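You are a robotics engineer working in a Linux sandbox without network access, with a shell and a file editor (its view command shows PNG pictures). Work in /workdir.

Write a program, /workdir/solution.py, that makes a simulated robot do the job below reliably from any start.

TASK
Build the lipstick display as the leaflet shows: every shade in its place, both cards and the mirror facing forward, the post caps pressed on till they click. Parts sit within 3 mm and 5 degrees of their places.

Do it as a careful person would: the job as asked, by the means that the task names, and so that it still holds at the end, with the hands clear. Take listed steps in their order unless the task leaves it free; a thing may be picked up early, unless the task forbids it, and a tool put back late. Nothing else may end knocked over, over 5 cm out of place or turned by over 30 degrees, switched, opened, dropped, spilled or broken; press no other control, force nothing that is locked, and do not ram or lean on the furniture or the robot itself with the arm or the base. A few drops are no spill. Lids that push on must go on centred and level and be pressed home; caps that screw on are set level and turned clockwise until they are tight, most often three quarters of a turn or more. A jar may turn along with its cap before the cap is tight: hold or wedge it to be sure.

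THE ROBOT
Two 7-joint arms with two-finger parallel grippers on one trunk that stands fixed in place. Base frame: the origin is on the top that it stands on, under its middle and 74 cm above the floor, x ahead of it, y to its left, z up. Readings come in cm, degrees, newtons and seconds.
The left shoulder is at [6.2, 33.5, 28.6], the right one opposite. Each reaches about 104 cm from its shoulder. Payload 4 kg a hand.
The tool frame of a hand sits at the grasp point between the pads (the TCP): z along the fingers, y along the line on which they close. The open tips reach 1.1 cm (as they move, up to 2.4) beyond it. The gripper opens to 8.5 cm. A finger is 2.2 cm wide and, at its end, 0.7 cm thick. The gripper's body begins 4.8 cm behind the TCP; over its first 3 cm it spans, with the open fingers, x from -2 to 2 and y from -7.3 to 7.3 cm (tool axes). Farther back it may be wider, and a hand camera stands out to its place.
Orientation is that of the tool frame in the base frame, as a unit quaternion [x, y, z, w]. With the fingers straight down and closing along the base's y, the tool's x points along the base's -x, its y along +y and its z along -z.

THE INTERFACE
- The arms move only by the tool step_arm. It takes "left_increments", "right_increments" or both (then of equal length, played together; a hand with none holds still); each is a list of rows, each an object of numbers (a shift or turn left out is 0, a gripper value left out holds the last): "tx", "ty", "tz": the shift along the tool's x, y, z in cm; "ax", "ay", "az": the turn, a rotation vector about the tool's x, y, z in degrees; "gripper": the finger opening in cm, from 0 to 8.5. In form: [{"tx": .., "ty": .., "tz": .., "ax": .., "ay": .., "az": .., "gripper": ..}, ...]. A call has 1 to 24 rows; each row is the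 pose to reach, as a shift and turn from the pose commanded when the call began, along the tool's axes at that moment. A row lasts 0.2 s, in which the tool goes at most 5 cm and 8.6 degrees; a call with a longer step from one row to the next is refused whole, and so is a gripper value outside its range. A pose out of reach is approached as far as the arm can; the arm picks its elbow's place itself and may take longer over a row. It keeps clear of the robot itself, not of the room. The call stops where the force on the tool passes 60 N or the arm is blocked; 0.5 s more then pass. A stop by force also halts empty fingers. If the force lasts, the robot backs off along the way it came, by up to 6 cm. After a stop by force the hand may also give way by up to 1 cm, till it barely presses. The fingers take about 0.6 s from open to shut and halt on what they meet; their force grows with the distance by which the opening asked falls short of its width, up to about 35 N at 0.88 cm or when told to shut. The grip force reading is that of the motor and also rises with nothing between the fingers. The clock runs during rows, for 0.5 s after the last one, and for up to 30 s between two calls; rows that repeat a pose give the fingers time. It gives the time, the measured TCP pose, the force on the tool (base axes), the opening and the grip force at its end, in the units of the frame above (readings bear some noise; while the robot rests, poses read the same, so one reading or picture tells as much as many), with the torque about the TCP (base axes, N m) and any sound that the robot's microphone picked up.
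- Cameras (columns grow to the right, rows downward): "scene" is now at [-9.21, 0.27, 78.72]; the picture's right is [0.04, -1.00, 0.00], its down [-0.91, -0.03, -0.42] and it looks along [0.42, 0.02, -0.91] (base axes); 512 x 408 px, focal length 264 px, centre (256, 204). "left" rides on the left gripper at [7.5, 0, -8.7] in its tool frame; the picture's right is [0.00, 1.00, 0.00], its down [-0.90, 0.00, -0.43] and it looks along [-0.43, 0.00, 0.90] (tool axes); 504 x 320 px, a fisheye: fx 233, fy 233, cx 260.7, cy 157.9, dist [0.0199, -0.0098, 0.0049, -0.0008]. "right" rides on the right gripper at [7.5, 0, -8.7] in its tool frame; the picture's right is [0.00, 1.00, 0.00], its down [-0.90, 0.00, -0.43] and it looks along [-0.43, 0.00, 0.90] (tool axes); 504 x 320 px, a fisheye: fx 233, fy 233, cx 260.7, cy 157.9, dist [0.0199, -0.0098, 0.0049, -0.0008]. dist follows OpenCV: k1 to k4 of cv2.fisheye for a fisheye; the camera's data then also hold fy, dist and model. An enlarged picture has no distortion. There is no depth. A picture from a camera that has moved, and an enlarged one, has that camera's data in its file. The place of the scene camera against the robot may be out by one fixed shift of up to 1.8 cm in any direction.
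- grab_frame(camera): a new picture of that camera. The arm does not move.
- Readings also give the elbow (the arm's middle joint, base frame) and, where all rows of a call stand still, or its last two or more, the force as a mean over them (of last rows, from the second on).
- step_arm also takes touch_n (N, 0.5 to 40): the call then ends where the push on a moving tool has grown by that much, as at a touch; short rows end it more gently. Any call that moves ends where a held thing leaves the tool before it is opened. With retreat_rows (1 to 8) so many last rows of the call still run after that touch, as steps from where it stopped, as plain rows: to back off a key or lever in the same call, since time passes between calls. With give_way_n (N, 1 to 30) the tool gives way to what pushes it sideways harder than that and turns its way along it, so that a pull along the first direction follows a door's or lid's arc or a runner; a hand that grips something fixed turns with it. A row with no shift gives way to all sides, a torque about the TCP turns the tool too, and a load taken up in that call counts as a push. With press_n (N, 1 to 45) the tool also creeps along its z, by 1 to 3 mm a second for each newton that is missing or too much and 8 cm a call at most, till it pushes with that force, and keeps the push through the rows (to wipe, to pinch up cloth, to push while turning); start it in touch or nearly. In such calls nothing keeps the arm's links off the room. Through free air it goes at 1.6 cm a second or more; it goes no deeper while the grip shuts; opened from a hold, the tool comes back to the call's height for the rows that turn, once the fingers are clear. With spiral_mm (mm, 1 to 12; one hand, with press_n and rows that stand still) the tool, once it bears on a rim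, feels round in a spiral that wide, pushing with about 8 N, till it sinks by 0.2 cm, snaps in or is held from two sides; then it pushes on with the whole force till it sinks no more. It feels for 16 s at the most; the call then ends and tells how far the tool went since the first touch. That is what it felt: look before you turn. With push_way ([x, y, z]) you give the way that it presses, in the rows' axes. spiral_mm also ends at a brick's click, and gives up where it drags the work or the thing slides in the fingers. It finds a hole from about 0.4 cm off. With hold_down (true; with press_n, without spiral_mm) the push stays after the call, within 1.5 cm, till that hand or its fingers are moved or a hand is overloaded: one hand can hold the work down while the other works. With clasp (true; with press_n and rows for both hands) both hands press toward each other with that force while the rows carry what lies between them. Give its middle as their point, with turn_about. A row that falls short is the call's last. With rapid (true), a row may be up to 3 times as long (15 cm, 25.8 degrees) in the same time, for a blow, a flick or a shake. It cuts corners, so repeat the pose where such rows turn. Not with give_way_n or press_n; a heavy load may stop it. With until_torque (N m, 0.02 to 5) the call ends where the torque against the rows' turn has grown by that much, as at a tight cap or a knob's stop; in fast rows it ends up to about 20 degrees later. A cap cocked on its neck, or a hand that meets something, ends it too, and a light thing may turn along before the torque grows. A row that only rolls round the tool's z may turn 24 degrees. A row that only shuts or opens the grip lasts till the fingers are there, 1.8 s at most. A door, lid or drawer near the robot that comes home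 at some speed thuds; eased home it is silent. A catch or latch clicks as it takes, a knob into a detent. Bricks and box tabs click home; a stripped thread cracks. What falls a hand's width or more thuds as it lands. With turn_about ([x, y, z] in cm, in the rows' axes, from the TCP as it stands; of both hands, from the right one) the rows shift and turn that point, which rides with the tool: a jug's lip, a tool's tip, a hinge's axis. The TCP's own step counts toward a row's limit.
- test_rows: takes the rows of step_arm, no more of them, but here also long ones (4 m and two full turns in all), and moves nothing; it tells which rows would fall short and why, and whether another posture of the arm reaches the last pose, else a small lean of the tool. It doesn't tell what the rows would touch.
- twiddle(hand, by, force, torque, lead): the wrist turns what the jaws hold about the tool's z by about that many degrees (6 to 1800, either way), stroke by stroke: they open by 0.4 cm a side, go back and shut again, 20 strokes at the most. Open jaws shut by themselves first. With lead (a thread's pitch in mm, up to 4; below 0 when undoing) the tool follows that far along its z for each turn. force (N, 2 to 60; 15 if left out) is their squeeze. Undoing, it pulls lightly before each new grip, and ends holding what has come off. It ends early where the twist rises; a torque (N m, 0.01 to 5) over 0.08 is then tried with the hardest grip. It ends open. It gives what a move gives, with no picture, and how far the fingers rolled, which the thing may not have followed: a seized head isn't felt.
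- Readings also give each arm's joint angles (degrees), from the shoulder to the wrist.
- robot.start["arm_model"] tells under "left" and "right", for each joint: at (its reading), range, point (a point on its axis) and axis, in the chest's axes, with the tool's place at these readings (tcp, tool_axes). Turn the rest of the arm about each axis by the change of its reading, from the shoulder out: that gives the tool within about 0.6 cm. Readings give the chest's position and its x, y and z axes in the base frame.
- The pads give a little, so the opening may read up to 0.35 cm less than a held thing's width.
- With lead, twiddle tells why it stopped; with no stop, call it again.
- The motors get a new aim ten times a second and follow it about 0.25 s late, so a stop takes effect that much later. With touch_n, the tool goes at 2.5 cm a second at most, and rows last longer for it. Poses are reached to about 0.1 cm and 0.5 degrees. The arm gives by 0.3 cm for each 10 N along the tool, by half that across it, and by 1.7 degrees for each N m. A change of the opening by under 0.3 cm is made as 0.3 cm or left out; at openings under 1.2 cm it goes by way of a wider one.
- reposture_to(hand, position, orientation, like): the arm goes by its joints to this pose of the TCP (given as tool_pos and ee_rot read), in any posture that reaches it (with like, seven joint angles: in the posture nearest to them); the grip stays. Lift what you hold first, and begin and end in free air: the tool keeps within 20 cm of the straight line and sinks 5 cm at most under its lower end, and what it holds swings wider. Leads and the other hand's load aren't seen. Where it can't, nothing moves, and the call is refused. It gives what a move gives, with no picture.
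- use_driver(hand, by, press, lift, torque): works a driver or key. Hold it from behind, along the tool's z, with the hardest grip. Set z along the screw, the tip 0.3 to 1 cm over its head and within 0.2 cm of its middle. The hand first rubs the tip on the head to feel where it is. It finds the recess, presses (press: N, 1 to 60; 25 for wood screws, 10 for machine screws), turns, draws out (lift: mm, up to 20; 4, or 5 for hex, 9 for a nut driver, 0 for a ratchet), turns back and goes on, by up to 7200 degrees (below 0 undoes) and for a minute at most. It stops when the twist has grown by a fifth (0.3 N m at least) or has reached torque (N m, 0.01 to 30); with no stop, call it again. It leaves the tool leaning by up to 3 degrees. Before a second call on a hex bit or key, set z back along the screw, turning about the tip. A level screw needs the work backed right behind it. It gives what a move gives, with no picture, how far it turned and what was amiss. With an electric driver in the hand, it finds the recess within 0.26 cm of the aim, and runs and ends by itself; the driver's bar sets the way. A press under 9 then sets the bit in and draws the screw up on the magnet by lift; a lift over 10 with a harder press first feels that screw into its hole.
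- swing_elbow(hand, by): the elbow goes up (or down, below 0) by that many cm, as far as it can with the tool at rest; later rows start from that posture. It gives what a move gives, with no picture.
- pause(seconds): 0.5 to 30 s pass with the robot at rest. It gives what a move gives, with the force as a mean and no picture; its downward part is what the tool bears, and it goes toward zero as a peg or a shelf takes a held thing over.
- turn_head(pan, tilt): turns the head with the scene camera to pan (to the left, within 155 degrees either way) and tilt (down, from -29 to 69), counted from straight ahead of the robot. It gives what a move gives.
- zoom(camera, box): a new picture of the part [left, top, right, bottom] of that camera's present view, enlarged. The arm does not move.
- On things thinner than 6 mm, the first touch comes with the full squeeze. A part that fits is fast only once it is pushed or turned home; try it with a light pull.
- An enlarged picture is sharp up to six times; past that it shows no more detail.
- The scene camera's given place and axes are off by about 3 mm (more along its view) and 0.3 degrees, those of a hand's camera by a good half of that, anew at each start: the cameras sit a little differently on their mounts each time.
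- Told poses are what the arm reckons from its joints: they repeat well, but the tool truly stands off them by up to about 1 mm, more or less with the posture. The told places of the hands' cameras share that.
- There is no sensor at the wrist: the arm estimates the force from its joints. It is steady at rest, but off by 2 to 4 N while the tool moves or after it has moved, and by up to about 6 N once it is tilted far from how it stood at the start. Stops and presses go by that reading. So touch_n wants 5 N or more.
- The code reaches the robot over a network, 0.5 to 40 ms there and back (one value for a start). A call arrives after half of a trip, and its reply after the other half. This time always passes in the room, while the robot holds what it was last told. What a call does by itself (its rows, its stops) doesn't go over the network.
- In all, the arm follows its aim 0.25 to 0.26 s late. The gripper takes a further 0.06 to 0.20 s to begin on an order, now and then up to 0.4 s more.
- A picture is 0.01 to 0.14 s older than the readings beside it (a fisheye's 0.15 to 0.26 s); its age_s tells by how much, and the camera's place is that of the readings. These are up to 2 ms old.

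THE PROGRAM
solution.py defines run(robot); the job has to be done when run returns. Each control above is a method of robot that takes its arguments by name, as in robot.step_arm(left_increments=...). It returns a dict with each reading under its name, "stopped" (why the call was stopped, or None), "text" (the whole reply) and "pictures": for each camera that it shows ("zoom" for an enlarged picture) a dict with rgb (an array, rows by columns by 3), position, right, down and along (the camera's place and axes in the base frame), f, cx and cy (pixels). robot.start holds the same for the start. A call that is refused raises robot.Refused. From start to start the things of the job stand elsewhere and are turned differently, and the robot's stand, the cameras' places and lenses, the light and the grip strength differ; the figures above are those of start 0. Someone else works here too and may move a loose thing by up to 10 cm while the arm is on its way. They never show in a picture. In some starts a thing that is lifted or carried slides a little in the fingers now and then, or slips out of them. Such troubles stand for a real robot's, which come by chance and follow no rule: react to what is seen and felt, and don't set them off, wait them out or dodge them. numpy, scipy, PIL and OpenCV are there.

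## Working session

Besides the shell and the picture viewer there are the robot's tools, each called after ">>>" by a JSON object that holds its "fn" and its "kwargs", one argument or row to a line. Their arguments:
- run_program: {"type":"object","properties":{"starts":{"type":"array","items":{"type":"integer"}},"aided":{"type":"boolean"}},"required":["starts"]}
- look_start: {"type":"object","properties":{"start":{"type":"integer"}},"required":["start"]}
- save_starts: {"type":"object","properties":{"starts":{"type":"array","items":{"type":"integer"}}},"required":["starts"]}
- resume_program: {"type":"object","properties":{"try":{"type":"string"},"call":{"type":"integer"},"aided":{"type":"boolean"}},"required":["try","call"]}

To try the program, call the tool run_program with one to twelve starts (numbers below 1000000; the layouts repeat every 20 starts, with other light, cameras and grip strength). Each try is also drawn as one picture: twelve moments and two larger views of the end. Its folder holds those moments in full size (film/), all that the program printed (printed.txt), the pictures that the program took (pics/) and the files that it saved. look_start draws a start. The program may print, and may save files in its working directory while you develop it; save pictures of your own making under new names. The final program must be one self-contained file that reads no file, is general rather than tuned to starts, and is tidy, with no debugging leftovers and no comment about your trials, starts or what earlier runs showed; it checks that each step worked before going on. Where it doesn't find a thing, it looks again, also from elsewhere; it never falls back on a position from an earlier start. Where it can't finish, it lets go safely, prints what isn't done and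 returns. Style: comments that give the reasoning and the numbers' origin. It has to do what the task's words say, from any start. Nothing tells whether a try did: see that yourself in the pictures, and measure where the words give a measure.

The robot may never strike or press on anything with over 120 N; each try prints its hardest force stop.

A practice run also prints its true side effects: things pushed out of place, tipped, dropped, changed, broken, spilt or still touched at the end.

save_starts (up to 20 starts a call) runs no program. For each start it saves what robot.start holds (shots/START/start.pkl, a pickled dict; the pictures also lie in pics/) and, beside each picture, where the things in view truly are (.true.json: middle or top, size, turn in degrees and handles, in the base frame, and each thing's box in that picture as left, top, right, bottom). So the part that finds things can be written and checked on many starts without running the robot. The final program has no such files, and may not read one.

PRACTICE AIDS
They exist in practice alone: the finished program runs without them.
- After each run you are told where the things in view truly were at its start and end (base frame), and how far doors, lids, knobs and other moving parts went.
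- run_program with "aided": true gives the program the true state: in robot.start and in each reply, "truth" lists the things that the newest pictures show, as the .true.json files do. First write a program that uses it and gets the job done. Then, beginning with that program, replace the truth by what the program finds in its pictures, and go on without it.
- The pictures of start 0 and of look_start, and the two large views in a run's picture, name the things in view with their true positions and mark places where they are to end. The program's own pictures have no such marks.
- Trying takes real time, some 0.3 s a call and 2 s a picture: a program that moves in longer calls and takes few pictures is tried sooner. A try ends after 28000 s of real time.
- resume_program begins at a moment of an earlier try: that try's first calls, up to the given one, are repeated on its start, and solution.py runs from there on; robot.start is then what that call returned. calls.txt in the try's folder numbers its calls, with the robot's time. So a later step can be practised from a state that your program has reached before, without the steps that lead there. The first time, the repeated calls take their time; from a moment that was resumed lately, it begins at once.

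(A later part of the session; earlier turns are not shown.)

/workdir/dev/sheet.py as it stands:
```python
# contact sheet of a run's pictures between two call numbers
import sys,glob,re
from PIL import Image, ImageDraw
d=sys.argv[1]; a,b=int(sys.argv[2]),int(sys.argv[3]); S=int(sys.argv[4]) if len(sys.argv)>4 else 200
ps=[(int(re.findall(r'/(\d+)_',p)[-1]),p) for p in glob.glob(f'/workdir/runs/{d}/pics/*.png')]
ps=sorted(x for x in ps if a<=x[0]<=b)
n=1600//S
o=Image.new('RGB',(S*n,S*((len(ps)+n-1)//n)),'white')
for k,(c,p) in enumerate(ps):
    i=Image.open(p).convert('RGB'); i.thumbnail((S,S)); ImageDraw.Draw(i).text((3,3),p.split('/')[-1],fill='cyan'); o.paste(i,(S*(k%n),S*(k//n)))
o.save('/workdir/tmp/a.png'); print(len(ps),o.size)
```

View /workdir/tmp/a.png

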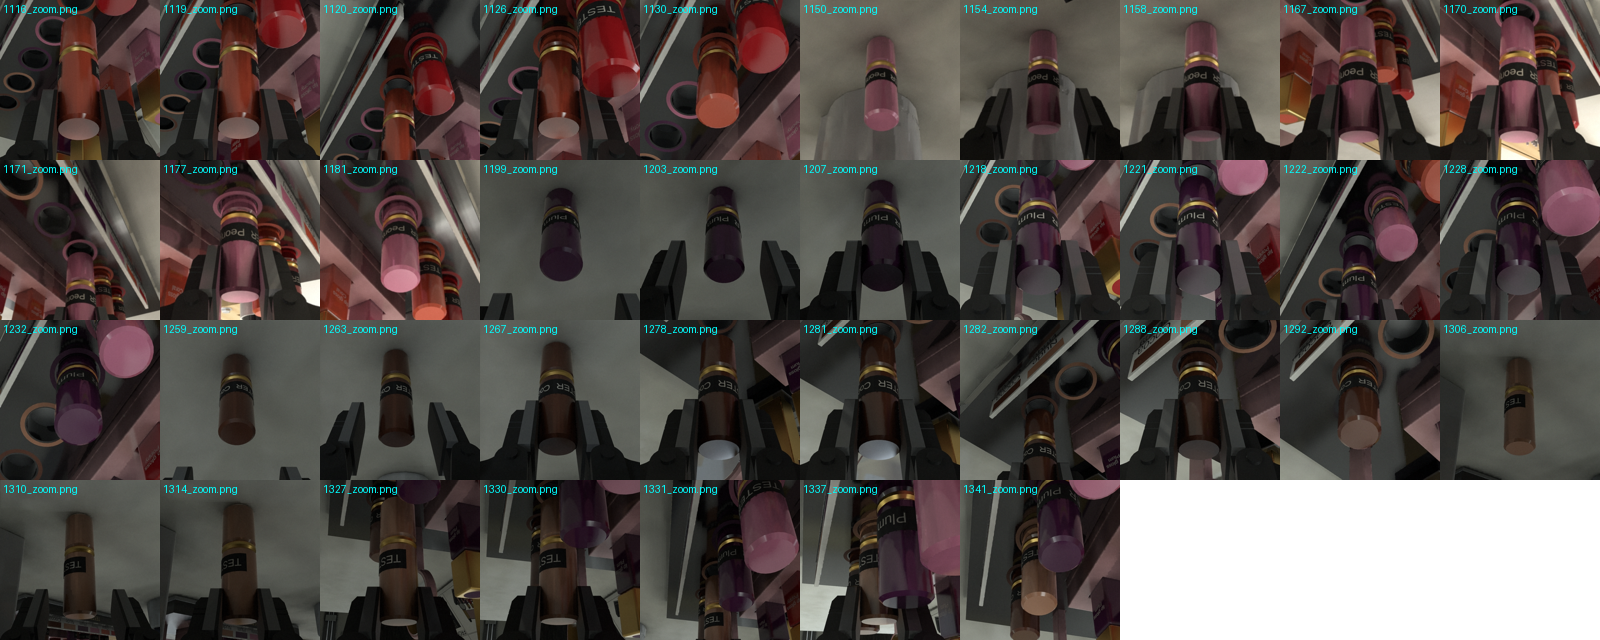

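>>> {"fn": "run_program", "kwargs": {
  "starts": [67,68,69,70]
}}

```text
start 67: the program ran to its end; ended at 2085 s after 1747 calls; force stops 0; side effects: none; picture: runs/064_start67/film.png
truly, at the start (base frame, cm): grooved post middle [37.0, 45.0, 8.9], turned -90.0 degrees; grooved post middle [37.0, 39.0, 8.9], turned -90.0 degrees; header card middle [41.3, 36.5, 4.0], turned -90.0 degrees; shade strip middle [32.7, 36.5, 2.4], turned -90.0 degrees; round mirror middle [37.0, 29.5, 6.6], turned -90.0 degrees; gloss riser middle [22.3, 38.7, 2.2], turned -86.0 degrees; wand pot middle [49.3, 28.5, 3.4], turned -174.0 degrees; red tester lipstick middle [12.7, -2.9, 3.6], turned -72.0 degrees; orange tester lipstick middle [20.1, -27.1, 3.6], turned 93.0 degrees; pink tester lipstick middle [23.7, -38.1, 3.6], turned -97.0 degrees; purple tester lipstick middle [20.0, -22.5, 3.6], turned 142.0 degrees; beige tester lipstick middle [29.8, -20.2, 3.6], turned -179.0 degrees; brown tester lipstick middle [18.6, -41.5, 3.6], turned 144.0 degrees; pink tester gloss middle [24.8, -31.6, 3.9], turned -91.0 degrees; orange tester gloss middle [30.2, -26.3, 3.9], turned -74.0 degrees; red tester gloss middle [37.8, -20.2, 3.9], turned -114.0 degrees
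truly, at the end (base frame, cm): grooved post middle [34.2, 15.5, 9.2], turned -90.0 degrees; grooved post middle [34.2, -7.5, 9.2], turned 90.0 degrees; header card middle [34.2, 4.0, 13.1], turned -90.0 degrees; shade strip middle [20.7, 3.9, 2.7], turned -90.0 degrees; round mirror middle [28.0, -8.8, 6.9], turned -90.0 degrees; gloss riser middle [28.9, 4.0, 3.0], turned 90.0 degrees; wand pot middle [28.1, 16.8, 4.2], turned -53.0 degrees; red tester lipstick middle [23.9, 13.0, 4.4], turned -115.0 degrees; orange tester lipstick middle [23.8, 9.4, 4.4], turned 139.0 degrees; pink tester lipstick middle [23.8, 5.8, 4.4], turned 38.0 degrees; purple tester lipstick middle [23.8, 2.2, 4.4], turned 157.0 degrees; beige tester lipstick middle [23.8, -1.4, 4.4], turned -164.0 degrees; brown tester lipstick middle [23.8, -5.0, 4.4], turned -66.0 degrees; pink tester gloss middle [28.9, 10.0, 7.3], turned -90.0 degrees; orange tester gloss middle [29.0, 5.9, 7.3], turned -90.0 degrees; red tester gloss middle [28.9, 1.9, 7.3], turned -90.0 degrees
Trouble: the gloss riser has slipped out of the fingers.
Trouble: the red lipstick has slipped out of the fingers.
Trouble: reposture_to was refused: it found no way there; nothing moved.
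The display is built.

start 68: the program ran to its end; ended at 1444 s after 1235 calls; force stops 0; side effects: none; picture: runs/064_start68/film.png
truly, at the start (base frame, cm): grooved post middle [42.0, 40.0, 8.9], turned -90.0 degrees; grooved post middle [42.0, 34.0, 8.9], turned -90.0 degrees; header card middle [46.3, 31.5, 4.0], turned -90.0 degrees; shade strip middle [37.7, 31.5, 2.4], turned -90.0 degrees; round mirror middle [42.0, 24.5, 6.6], turned -90.0 degrees; gloss riser middle [57.3, 22.7, 2.2], turned 114.0 degrees; wand pot middle [58.2, 40.1, 3.4], turned 5.0 degrees; red tester lipstick middle [15.8, -36.1, 3.6], turned -93.0 degrees; orange tester lipstick middle [53.7, -10.3, 3.6], turned 170.0 degrees; pink tester lipstick middle [17.5, -11.8, 3.6], turned -37.0 degrees; purple tester lipstick middle [34.1, -47.3, 3.6], turned 110.0 degrees; beige tester lipstick middle [10.7, -45.9, 3.6], turned 8.0 degrees; brown tester lipstick middle [53.3, 0.0, 3.6], turned 62.0 degrees; pink tester gloss middle [31.3, -25.5, 3.9], turned -109.0 degrees; orange tester gloss middle [28.4, -33.8, 3.9], turned -76.0 degrees; red tester gloss middle [35.2, -22.5, 3.9], turned -85.0 degrees
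truly, at the end (base frame, cm): grooved post middle [39.2, 10.5, 9.2], turned -90.0 degrees; grooved post middle [39.2, -12.5, 9.2], turned 90.0 degrees; header card middle [39.2, -1.0, 13.1], turned -90.0 degrees; shade strip middle [25.7, -1.0, 2.7], turned -90.0 degrees; round mirror middle [33.0, -13.8, 6.9], turned -89.0 degrees; gloss riser middle [34.1, -1.1, 3.0], turned 90.0 degrees; wand pot middle [33.0, 11.7, 4.2], turned -70.0 degrees; red tester lipstick middle [28.8, 8.1, 4.4], turned 27.0 degrees; orange tester lipstick middle [28.7, 4.4, 4.4], turned -131.0 degrees; pink tester lipstick middle [28.8, 0.8, 4.4], turned 23.0 degrees; purple tester lipstick middle [28.8, -2.7, 4.4], turned -100.0 degrees; beige tester lipstick middle [28.8, -6.3, 4.4], turned -157.0 degrees; brown tester lipstick middle [28.8, -9.9, 4.4], turned 152.0 degrees; pink tester gloss middle [34.0, 4.9, 7.3], turned -90.0 degrees; orange tester gloss middle [34.1, 0.9, 7.3], turned -90.0 degrees; red tester gloss middle [34.1, -3.0, 7.3], turned -90.0 degrees
Trouble: the header card has caught with one end.
The display is built.

start 69: the program ran to its end; ended at 1483 s after 1218 calls; force stops 0; side effects: none; picture: runs/064_start69/film.png
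truly, at the start (base frame, cm): grooved post middle [37.0, 35.0, 8.9], turned -90.0 degrees; grooved post middle [37.0, 29.0, 8.9], turned -90.0 degrees; header card middle [41.3, 26.5, 4.0], turned -90.0 degrees; shade strip middle [32.7, 26.5, 2.4], turned -90.0 degrees; round mirror middle [37.0, 19.5, 6.6], turned -90.0 degrees; gloss riser middle [11.1, 20.9, 2.2], turned -157.0 degrees; wand pot middle [47.4, 25.4, 3.4], turned -76.0 degrees; red tester lipstick middle [48.7, -10.9, 3.6], turned -50.0 degrees; orange tester lipstick middle [11.8, -3.5, 3.6], turned -123.0 degrees; pink tester lipstick middle [13.7, -27.4, 3.6], turned 43.0 degrees; purple tester lipstick middle [23.4, -46.3, 3.6], turned 13.0 degrees; beige tester lipstick middle [15.1, -44.7, 3.6], turned -1.0 degrees; brown tester lipstick middle [27.7, -36.1, 3.6], turned 11.0 degrees; pink tester gloss middle [36.9, -43.1, 3.9], turned -54.0 degrees; orange tester gloss middle [26.5, -41.7, 3.9], turned -74.0 degrees; red tester gloss middle [39.9, -16.0, 3.9], turned -57.0 degrees
truly, at the end (base frame, cm): grooved post middle [34.2, 5.5, 9.2], turned -90.0 degrees; grooved post middle [34.2, -17.5, 9.2], turned 90.0 degrees; header card middle [34.2, -6.0, 13.1], turned -90.0 degrees; shade strip middle [20.7, -6.0, 2.7], turned -90.0 degrees; round mirror middle [28.0, -18.8, 6.9], turned -90.0 degrees; gloss riser middle [29.0, -6.0, 3.0], turned -90.0 degrees; wand pot middle [28.1, 6.8, 4.2], turned -121.0 degrees; red tester lipstick middle [23.8, 3.1, 4.4], turned 25.0 degrees; orange tester lipstick middle [23.9, -0.6, 4.4], turned 178.0 degrees; pink tester lipstick middle [23.9, -4.2, 4.4], turned -78.0 degrees; purple tester lipstick middle [23.9, -7.8, 4.4], turned 163.0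 degrees; beige tester lipstick middle [23.8, -11.4, 4.4], turned 164.0 degrees; brown tester lipstick middle [23.9, -15.0, 4.4], turned 146.0 degrees; pink tester gloss middle [28.9, 0.0, 7.3], turned -89.0 degrees; orange tester gloss middle [29.0, -3.9, 7.3], turned -90.0 degrees; red tester gloss middle [29.0, -8.1, 7.3], turned -90.0 degrees
The display is built.

start 70: the program ran to its end; ended at 1577 s after 1340 calls; force stops 0; side effects: none; picture: runs/064_start70/film.png
truly, at the start (base frame, cm): grooved post middle [42.0, 40.0, 8.9], turned -90.0 degrees; grooved post middle [42.0, 34.0, 8.9], turned -90.0 degrees; header card middle [46.3, 31.5, 4.0], turned -90.0 degrees; shade strip middle [37.7, 31.5, 2.4], turned -90.0 degrees; round mirror middle [42.0, 24.5, 6.6], turned -90.0 degrees; gloss riser middle [11.9, 19.7, 2.2], turned 169.0 degrees; wand pot middle [14.2, -3.3, 3.4], turned 41.0 degrees; red tester lipstick middle [14.9, -20.0, 3.6], turned -86.0 degrees; orange tester lipstick middle [28.4, -35.1, 3.6], turned -93.0 degrees; pink tester lipstick middle [35.9, -39.2, 3.6], turned -121.0 degrees; purple tester lipstick middle [19.4, -36.2, 3.6], turned -33.0 degrees; beige tester lipstick middle [18.1, -40.9, 3.6], turned 72.0 degrees; brown tester lipstick middle [34.4, -32.5, 3.6], turned 13.0 degrees; pink tester gloss middle [42.7, -37.4, 3.9], turned -97.0 degrees; orange tester gloss middle [38.2, -44.4, 3.9], turned -101.0 degrees; red tester gloss middle [29.1, -28.1, 3.9], turned -56.0 degrees
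truly, at the end (base frame, cm): grooved post middle [39.2, 10.5, 9.2], turned -90.0 degrees; grooved post middle [39.2, -12.5, 9.2], turned 90.0 degrees; header card middle [39.2, -1.1, 13.1], turned -90.0 degrees; shade strip middle [25.7, -0.9, 2.7], turned -90.0 degrees; round mirror middle [33.0, -13.8, 6.9], turned -90.0 degrees; gloss riser middle [33.9, -1.0, 3.0], turned -90.0 degrees; wand pot middle [33.0, 11.7, 4.2], turned 41.0 degrees; red tester lipstick middle [28.9, 8.0, 4.4], turned -74.0 degrees; orange tester lipstick middle [28.8, 4.4, 4.4], turned -138.0 degrees; pink tester lipstick middle [28.8, 0.8, 4.4], turned -43.0 degrees; purple tester lipstick middle [28.8, -2.7, 4.4], turned 102.0 degrees; beige tester lipstick middle [28.7, -6.4, 4.4], turned -138.0 degrees; brown tester lipstick middle [28.8, -9.9, 4.4], turned 132.0 degrees; pink tester gloss middle [33.9, 5.0, 7.3], turned -90.0 degrees; orange tester gloss middle [33.9, 1.0, 7.3], turned -90.0 degrees; red tester gloss middle [33.9, -3.0, 7.3], turned -91.0 degrees
Trouble: the post cap is not at the place where it should be.
Trouble: the gloss riser has slipped out of the fingers.
Trouble: the gloss riser has slipped out of the fingers.
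The display is built.
```

```bash
cd /workdir/runs; for d in 0[2-3]*_start* 056_* 06*_start*; do n=$(wc -l < $d/calls.txt); [ $n -gt 900 ] || continue; s=$(cat $d/printed.txt | grep -o "the [a-z ]* has slipped out\|the [a-z ]* has shifted" | sed 's/the //; s/ has slipped out//' | tr '\n' ';'); echo "$d $n $s"; done | column -c 200
```

```text
bash: column: command not found
```

```bash
cd /workdir && python3 dev/sheet.py 064_start70 600 900 145
```

```text
43 (1595, 580)
```

View /workdir/tmp/a.png

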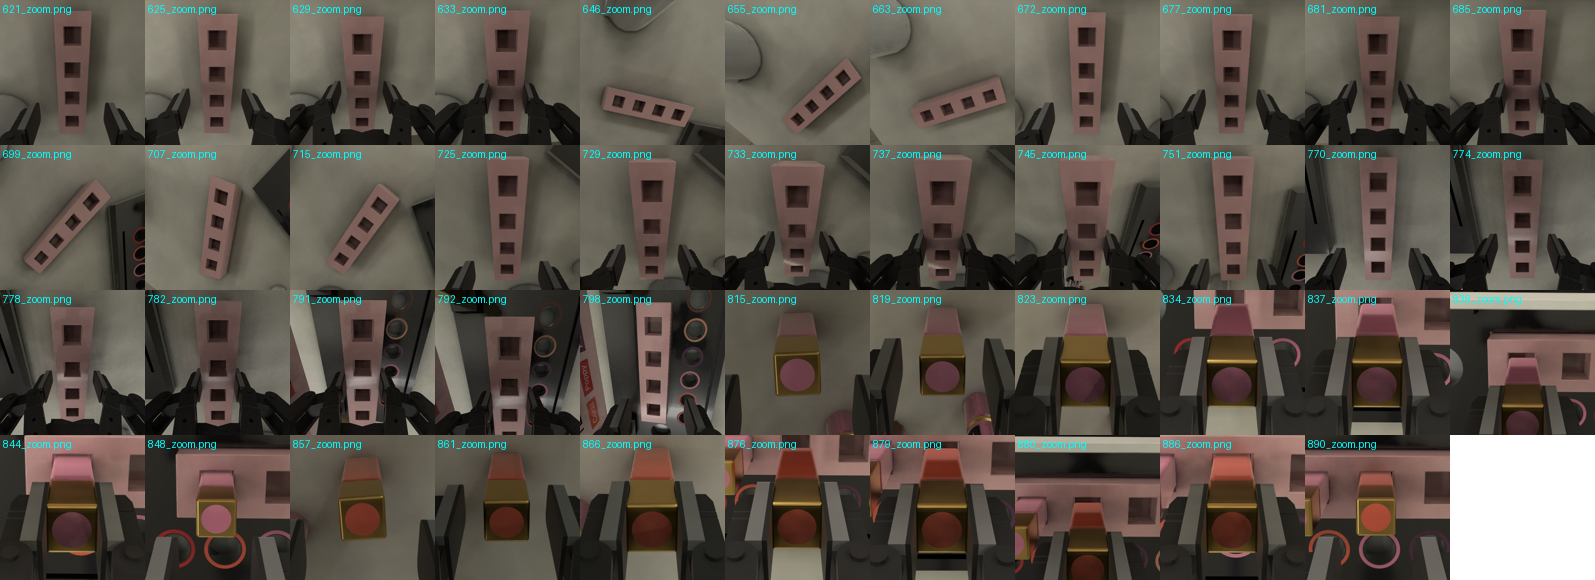

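```bash
cd /workdir/runs && for d in 0[1-3]*_start* 056_* 06*_start*; do n=$(wc -l < $d/calls.txt); [ $n -gt 900 ] || continue; s=$(cat $d/printed.txt | grep -o "the [a-z ]* has slipped out\|the [a-z ]* has shifted" | sed 's/the //; s/ has slipped out//' | tr '\n' ';'); echo -n "$d [$s]  "; done; echo; grep -n "def grasps" -A14 ../src/e_parts.py; grep -n "def finger_reach" -A8 ../src/*.py; sed -n '612,632p;664,684p' 064_start70/calls.txt | awk '{printf "%s:%s:%s ",$1,$2,substr($4,1,5)}'
```

```text
015_start5 []  016_start2 []  016_start6 []  017_start0 []  017_start13 []  017_start2 []  017_start4 [gloss riser;]  017_start7 []  018_start0 [orange gloss;]  018_start4 []  019_start2 []  019_start5 []  020_start1 [post cap;post cap;wand pot;red lipstick;brown lipstick;]  020_start8 [post cap;post cap;pink gloss;red gloss;pink gloss;red gloss;]  021_start21 []  021_start26 [gloss riser;purple lipstick;]  021_start28 [post;]  021_start30 []  021_start31 []  022_start0 []  022_start26 []  022_start28 [gloss riser;]  022_start4 []  023_start20 []  023_start24 [beige lipstick;]  023_start33 []  023_start35 []  026_start1 [post;post;post;pink gloss;red gloss;mirror;wand pot;mirror;red lipstick;purple lipstick;red lipstick;]  026_start2 [post;post;pink gloss;red gloss;mirror;wand pot;red lipstick;purple lipstick;]  026_start5 [post;post;post cap;post cap;pink gloss;red gloss;mirror;wand pot;red lipstick;purple lipstick;]  026_start8 [post;post;pink gloss;red gloss;red gloss;mirror;wand pot;red lipstick;purple lipstick;post cap;post cap;]  027_start36 []  027_start37 []  027_start38 []  027_start39 []  034_start40 []  034_start41 []  034_start42 []  034_start43 []  034_start44 []  035_start45 []  035_start46 []  035_start47 []  056_start48 []  056_start49 []  056_start50 []  056_start51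 []  060_start52 [gloss riser;]  060_start53 []  060_start54 []  060_start55 []  061_start56 []  061_start57 []  061_start58 []  061_start59 [gloss riser;gloss riser;orange gloss;]  062_start60 [purple lipstick;]  062_start61 []  062_start62 []  062_start77 []  063_start63 []  063_start64 []  063_start65 []  063_start66 []  064_start67 [gloss riser;red lipstick;]  064_start68 []  064_start69 []  064_start70 [gloss riser;gloss riser;]  
148:def grasps(width, yaws, heights, pitches=(0, 10, -10, 20, -20, 30, -30, 40, 50), offset=0.0):
149-    """Grasps from above with the fingertips at one of the heights (the first holds best), upright or leaning about
150-    the middle of the pads' last 1.8 cm. offset moves the hand along the thing toward its camera's side."""
151-    return sorted((Grasp(shift(z=height + 0.9) @ turn(z=yaw) @ shift(x=-offset) @ fingers_down(0, pitch)
152-                         @ shift(z=0.9 - finger_reach(width)), width, abs(pitch) / 15 + 0.5 * rank)
153-                   for yaw in yaws for rank, height in enumerate(heights) for pitch in pitches),
154-                  key=lambda grasp: grasp.cost)
155-
156-
157-def low_grasps(width, yaws, heights, thickness=None, pitches=(45, 60, 70, 90, 120, 140)):
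158-    """Grasps across a lying thing, best at the first of the heights. Those that lean to its top share the quarter turn
159-    between taking it and setting it upright; the others only get it out of a tight place. Lying or standing, the
160-    corners of the fingertips, 1.1 cm from their middle, stay 0.2 cm over the table."""
161-    result = []
162-    for height, yaw, pitch, sign in itertools.product(heights, yaws, pitches, (1, -1)):
../src/e_parts.py:3:def finger_reach(opening):
../src/e_parts.py-4-    """How far the fingertips reach beyond the TCP: they swing on links of 5.75 cm, from 1.1 cm when open to 2.4."""
../src/e_parts.py-5-    return np.sqrt(5.75 ** 2 - (3.7 - (8.54 - opening) / 2) ** 2) - 3.3
../src/e_parts.py-6-
../src/e_parts.py-7-
../src/e_parts.py-8-@lru_cache
../src/e_parts.py-9-def finger_solids(opening):
../src/e_parts.py-10-    """The fingers and the body between them in the tool frame, as measured in pictures that the other hand took."""
../src/e_parts.py-11-    tip, inner = finger_reach(opening), opening / 2
612:673.2:step_ 613:674.2:pause 614:674.2:zoom 615:690.8:test_ 616:690.9:test_ 617:691.6:step_ 618:694.2:step_ 619:695.0:swing 620:695.9:step_ 621:697.0:pause 622:698.0:pause 623:698.0:zoom 624:698.8:step_ 625:701.2:step_ 626:702.2:pause 627:702.2:zoom 628:703.0:step_ 629:704.8:step_ 630:705.8:pause 631:705.8:zoom 632:706.6:step_ 664:733.8:pause 665:733.8:zoom 666:750.8:test_ 667:750.9:test_ 668:751.6:step_ 669:753.3:step_ 670:754.2:swing 671:755.1:step_ 672:756.1:pause 673:757.2:pause 674:757.2:zoom 675:758.0:step_ 676:760.4:step_ 677:761.4:pause 678:761.4:zoom 679:762.2:step_ 680:764.2:step_ 681:765.2:pause 682:765.2:zoom 683:766.0:step_ 684:767.7:step_ 
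```

```bash
cd /workdir && python3 dev/slips.py 015 016 017 018 019 021 022 023 027 034 035 056 | awk 'NF>1'; sed -n 1,60p src/e_parts.py
```

```text
016_start0 OUT shade strip@731; OUT shade strip@731
016_start2 MOVED post cap@489; shade strip@882 -0.29; shade strip@885 -0.25; shade strip@905 -0.30; shade strip@908 -0.29; shade strip@911 -0.43; shade strip@935 -0.38; shade strip@939 -0.65; shade strip@942 -0.61; shade strip@949 -0.19; shade strip@952 -0.63; shade strip@959 -0.44; shade strip@962 -0.53; shade strip@965 -0.53; shade strip@972 -0.58; shade strip@975 -0.53; shade strip@978 -0.57; shade strip@988 -0.96; shade strip@992 -1.08; shade strip@995 -1.48; shade strip@1000 -1.38; shade strip@1002 -1.18; shade strip@1008 -1.20; shade strip@1011 -1.21; shade strip@1016 -1.20; shade strip@1019 -1.04; shade strip@1022 -1.08; shade strip@1025 -1.09; shade strip@1031 -1.14; shade strip@1034 -1.13; shade strip@1037 -1.18; shade strip@1042 -1.12; shade strip@1045 -1.09; shade strip@1052 -1.13; shade strip@1055 -1.10; shade strip@1058 -1.11; shade strip@1063 -1.10; shade strip@1066 -1.11; shade strip@1069 -1.11; shade strip@1072 -1.16; shade strip@1076 -1.05; shade strip@1079 -1.18; shade strip@1086 -1.11; shade strip@1089 -1.09; shade strip@1092 -0.74; shade strip@1096 -0.75
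016_start6 shade strip@813 -1.07
017_start0 gloss riser@553 -0.64; mirror@863 -0.72; mirror@920 -0.20; mirror@1055 -0.21; mirror@1086 -0.19; brown lipstick@1508 -0.16
017_start4 post@286 -0.31; header card@400 -0.34; OUT gloss riser@599; wand pot@1114 -0.25
018_start0 OUT orange gloss@441
019_start2 MOVED wand pot@1147
019_start5 MOVED post cap@761
021_start26 OUT gloss riser@629; gloss riser@704 -0.47; OUT purple lipstick@1388
021_start28 OUT post@333
021_start31 post@332 -0.15
022_start26 post@354 -0.24; post cap@461 -0.47
022_start28 OUT gloss riser@594
022_start4 post@364 -0.29; pink gloss@736 -0.25; mirror@1030 -0.40
023_start20 header card@412 -0.73; header card@425 -1.56; header card@428 -1.49; header card@441 -2.55; header card@453 -2.53; header card@456 -2.54; header card@469 -3.55; header card@480 -3.59; header card@483 -3.59; header card@495 -4.62; header card@504 -4.62; header card@508 -4.66; header card@520 -5.64; header card@528 -5.65; header card@531 -5.70; header card@543 -6.58; header card@550 -6.59; header card@554 -6.61; header card@565 -7.48; header card@572 -7.46; header card@575 -7.47; header card@586 -7.71; header card@591 -7.67; header card@602 -7.72; header card@607 -7.67; header card@617 -7.69; header card@622 -7.65; header card@633 -7.78; header card@638 -7.69; header card@648 -7.68; header card@653 -7.68; header card@664 -7.68; header card@669 -7.68; header card@679 -7.66; header card@684 -7.66; header card@695 -7.65; header card@700 -7.66; header card@711 -7.64; header card@716 -7.62; header card@727 -7.65; header card@731 -7.65; header card@742 -7.71; header card@747 -7.66; header card@758 -7.66; header card@763 -7.71; header card@773 -7.68; header card@778 -7.65; header card@789 -7.71; header card@794 -7.70; header card@805 -7.70; header card@810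 -7.68; header card@825 -4.65; header card@831 -0.91; header card@836 -0.91
023_start24 MOVED wand pot@1072; OUT beige lipstick@1590
023_start33 post@296 -1.26; post@298 -2.00; orange gloss@709 -0.28; wand pot@979 -0.34
027_start38 post@368 -0.23; OUT post cap@491; OUT gloss riser@855; shade strip@1222 -0.64; purple lipstick@1500 -0.20
034_start40 MOVED post cap@451; mirror@1034 -0.92; purple lipstick@1399 -0.22
034_start41 red gloss@803 -0.24; OUT purple gloss@835; OUT red lipstick@1097
034_start43 post@323 -0.26; post@377 -0.33; post cap@563 -0.26
034_start44 MOVED wand pot@1151
035_start45 post@350 -2.00; post@352 -2.68; post@359 -1.28; OUT header card@386; OUT gloss riser@580; MOVED gloss riser@613; OUT purple gloss@1002; OUT purple gloss@1228; mirror@1465 -0.47; OUT red lipstick@1598
035_start46 post@366 -0.26; gloss riser@642 -0.41; pink gloss@698 -0.27
035_start47 header card@426 -2.41; header card@433 -0.58; header card@439 -0.62; header card@459 -0.38; header card@472 -0.31; orange gloss@775 -0.39; pink lipstick@1183 -0.37
056_start50 post@376 -0.60; OUT gloss riser@715; OUT red gloss@946; mirror@1107 -1.25; OUT wand pot@1222; purple lipstick@1720 -0.49
056_start51 red gloss@770 -0.25; brown lipstick@1273 -0.25


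def finger_reach(opening):
    """How far the fingertips reach beyond the TCP: they swing on links of 5.75 cm, from 1.1 cm when open to 2.4."""
    return np.sqrt(5.75 ** 2 - (3.7 - (8.54 - opening) / 2) ** 2) - 3.3


@lru_cache
def finger_solids(opening):
    """The fingers and the body between them in the tool frame, as measured in pictures that the other hand took."""
    tip, inner = finger_reach(opening), opening / 2
    solids = [box(3.8, 8.4, -9.7, -4.8)]
    for side in (1, -1):
        solids += [box(2.2, 0.7, tip - 0.7, tip, y=side * (inner + 0.35)),
                   box(2.2, 1.35, tip - 4.4, tip - 0.7, y=side * (inner + 0.675)),
                   box(2.8, 2.4, tip - 5.6, tip - 4.3, y=side * (inner + 1.5))]
        # Each finger's two links, as bars between their joints.
        for depth, *joints in ((2.8, (inner + 2.4, tip - 5.1), (6.05, -7.3)),
                               (3.8, (inner + 0.7, tip - 4.6), (1.3, -6.7))):
            start, end = (np.array([0, side * y, z]) for y, z in joints)
            lean = np.degrees(np.arctan2(start[1] - end[1], end[2] - start[2]))
            solids.append(Solid("box", shift(*(start + end) / 2) @ turn(x=lean),
                                np.array([depth / 2, 0.6, norm(end - start) / 2 + 0.45])))
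    return solids


@lru_cache
def hand_solids(opening):
    """The fingers, the wrist, a counterweight and the two cameras."""
    return finger_solids(opening) + [drum(7.5, -13, -9.7), drum(9.2, -35.5, -13), box(2.5, 2.6, -12, -8, x=-4.25),
                                     box(6.1, 2.6, -12.5, -9, x=6.75), box(4.1, 9.2, -18, -13, x=5.75)]


def moving_hand_solids(first, last):
    """The hand while its fingers go from one opening to another: as they close, their tips reach farther."""
    narrow, wide = sorted((round(first, 1), round(last, 1)))
    return hand_solids(wide) + ([box(2.2, wide + 1.4, -4.8, finger_reach(narrow))] if wide > narrow + 0.3 else [])


# ---------------------------------------------------------------------------------------------------------------------
# The things of the job, as measured in enlarged pictures. A thing's frame lies at the middle of its foot, with z up
# and its face toward -x.
# ---------------------------------------------------------------------------------------------------------------------

# Red, green and blue as shares of those of the bare table.
COLOURS = {"red": (0.99, 0.30, 0.32), "orange": (1.2, 0.57, 0.46), "pink": (1.18, 0.74, 0.95),
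           "purple": (0.5, 0.33, 0.48), "beige": (1.03, 0.76, 0.64), "brown": (0.56, 0.39, 0.34),
           "gold": (1.1, 0.92, 0.55), "rose": (1.11, 0.92, 0.96), "wood": (0.72, 0.6, 0.45)}
# The shades from left to right, as the leaflet's view from above shows them.
LIPSTICK_SHADES = ("red", "orange", "pink", "purple", "beige", "brown")
GLOSS_SHADES = ("pink", "orange", "red", "purple")

# Heights over the table, or over a part's own foot.
BASE_TOP, SOCKET_TOP, FLOOR, RACK_TOP, RACK_FLOOR = 2.6, 3.8, 0.8, 2.3, 0.5
RISER_TOP, POST_TOP, CAP_TOP = 4.4, 16.0, 2.3
# The depths of a post's groove, of its peg in the cap and of the riser's holes.
GROOVE, PEG, HOLE = 7.2, 0.8, 1.8
# The middles of the holes in base, riser and rack.
RINGS = [(-4.2, 9 - 3.6 * i) for i in range(6)]
SOCKETS = [(6.2, 11.5), (6.2, -11.5)]
```

```bash
cd /workdir && grep -n -i "refus" runs/064_start67/calls.txt | head; grep -l -i "reposture_to was refused" runs/*/printed.txt runs/*/log.txt 2>/dev/null; head -3 runs/064_start67/calls.txt; python3 dev/sheet.py 064_start67 1130 1560 145; cat dev/mk.sh; cat dev/spy.py | head -60
```

```text
runs/064_start67/printed.txt
1 1.0 s step_arm
2 1.9 s step_arm
3 2.0 s test_rows
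77 (1595, 1015)
#!/bin/bash
cd /workdir; cat src/*.py dev/spy.py "$@" > solution.py; python3 -m py_compile solution.py && echo ok


# ---- development logging (not part of the final program)
import sys, pickle, traceback, builtins, re, time
np.set_printoptions(precision=2, suppress=True, linewidth=200)
LOG = open('log.txt', 'w'); STATE = dict(n=0, t=0, k=0); FITS = []
def log(*a):
    builtins.print(f"[{STATE['n']} {STATE['t']:.0f}s]", *a, file=LOG, flush=True)
def print(*a):
    log('PRINT', *a)
    if any(w in str(a[0]) for w in ('Not done', 'CRASH', 'display')): builtins.print(*a)
def ps(F): return f"{F[:3,3]} yaw {yaw_of(F):.1f} tilt {tilt_of(F):.1f}"
class Spy:
    def __init__(s, r): s._r = r
    def __getattr__(s, k):
        a = getattr(s._r, k)
        if k in ('start', 'Refused'): return a
        def f(**kw):
            r = a(**kw); STATE['n'] += 1; STATE['t'] = r.get('time', STATE['t'])
            side = kw.get('hand') or ('left' if 'left_increments' in kw else 'right')
            extra = [l for l in r['text'].split('\n') if not re.match(r'(time|left_|right_|chest|head pan|left joints allow|right joints allow|stops so far)', l) and l.strip()]
            if k == 'step_arm':
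                rows = kw[side + '_increments']; opts = {o: v for o, v in kw.items() if 'incr' not in o and o != 'push_way'}
                if opts or r['stopped'] or len(rows) == 1 and rows[0].get('gripper') == 0 or extra:
                    log(' step', side[0], len(rows), opts, 'pos', np.array(r[side + '_tool_pos']), 'F', np.array(r[side + '_ft_force']).round(1), np.array(r[side + '_ft_torque']), 'w', r[side + '_grip_width'], r[side + '_gripper_force'], '|', ' / '.join(extra).replace('the force on the tool changed by as much as was asked', 'TOUCH').split('; the commanded pose')[0][:300], 'HEARD' * ('heard' in r['text']))
            elif k == 'test_rows':
                if 'every row' not in r['text']: log(' test', r['text'][:300])
            elif k in ('reposture_to',) or r.get('stopped') or k != 'zoom' and 'sound' in r['text'].lower(): log(' ', k, ' / '.join(extra)[:200], np.round(STATE.get(side, 0)), '->', np.round(r.get(side + '_joint angles', 0)), 'moved', np.array(r.get(side + '_tool_pos', 0)) - kw.get('position', 0))
            for s_ in ('left', 'right'): STATE[s_] = r.get(s_ + '_joint angles', STATE.get(s_))
            if r.get('truth'): STATE['truth'] = r['truth']
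            return r
        return f
_fit = fit
def true_gap(th, F):
    if th is None or not STATE.get('truth'): return ''
    words = th.name.split(); mid = carry(F, (th.corners.min(0) + th.corners.max(0)) / 2)
    c = [o for o in STATE['truth'] if all(w in o['name'].split() for w in words)]
    if not c: return ''
    o = min(c, key=lambda o: norm(np.array(o['centre']) - mid))
    return f"TRUE gap {np.array(o['centre']) - mid} tilt {o.get('tilt')} yaw {o.get('yaw')}"
def pack(v):
    return {k: (v.rgb.astype('uint8') if k == 'rgb' else getattr(v, k)) for k in ('rgb', 'focal', 'middle', 'camera', 'hand', 'opening')}
PACKS = {}
def fit(solids, frame, views, reach, screens=(), **kw):
    F, q = _fit(solids, frame, views, reach, screens, **kw)
    f = sys._getframe(1)
    if f.f_code.co_name == '<genexpr>': f = f.f_back
    who = f.f_code.co_name; L = f.f_locals
    th = L.get('thing') or getattr(L.get('hold'), 'thing', None)
    d = inverse(L['pads'] if who == 'regard' else frame) @ F
    if who != 'calibrate' and not (who == 'settle' and any(n in [x.name for x in traceback.extract_stack()] for n in ('guesses', 'identify', 'check_neighbours'))):
        T = F @ L['sits'] if who == 'regard' else F @ inverse(frame) @ L['guess'] if who == 'settle' else None
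        who = f.f_back.f_code.co_name if who == 'settle' else who + '/' + f.f_back.f_back.f_code.co_name if who == 'regard' else who
        gap = true_gap(th, T) if T is not None else ''
        if not (who.startswith('regard') and reach[2] > 1):
            log(f' fit#{len(FITS)}', who, getattr(th, 'name', ''), 'd', d[:3, 3], turn_of(d), 'q', round(q, 2), gap)
        for v in views[:3]:
            if not hasattr(v, 'packed'): v.packed = pack(v)
        FITS.append(dict(who=who, name=getattr(th, 'name', ''), solids=[(s.shape, s.frame, s.half, s.sharp, s.bevel) for s in solids], frame=frame, result=F, reach=reach, q=q, T=T, gap=gap,
                         screens=[(s.shape, s.frame, s.half, s.sharp, s.bevel) for s in screens], views=[v.packed for v in views[:3]]))
```

View /workdir/tmp/a.png

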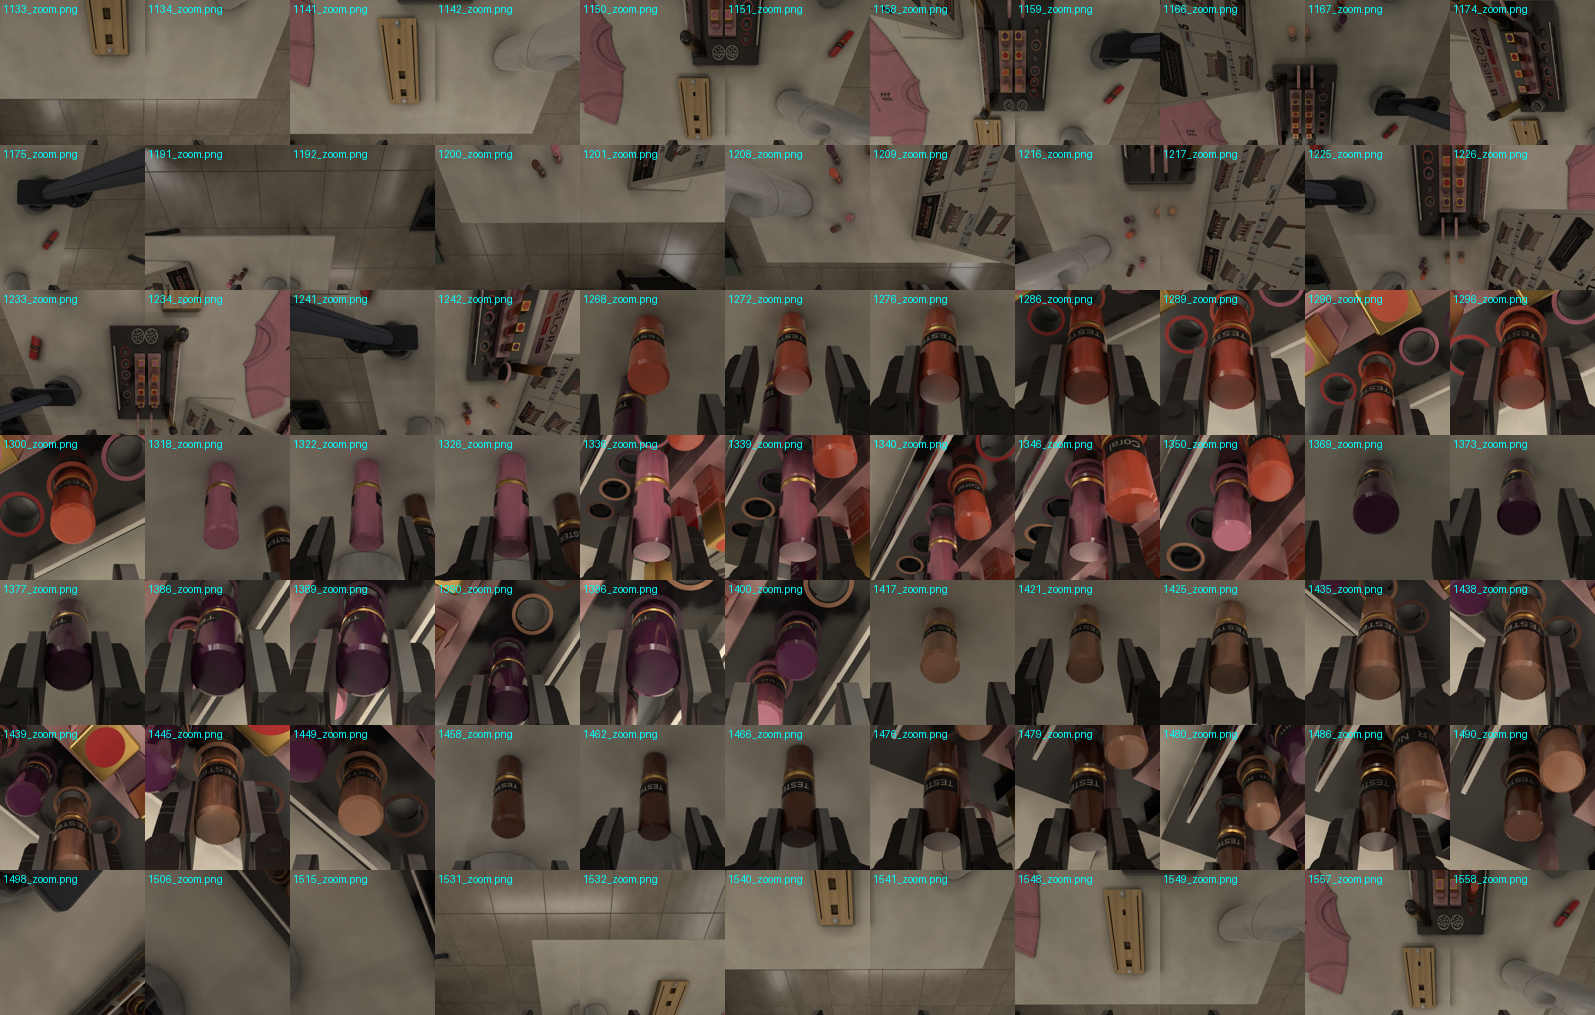

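```bash
cd /workdir && python3 dev/sheet.py 064_start68 400 540 266
```

```text
27 (1596, 1330)
```

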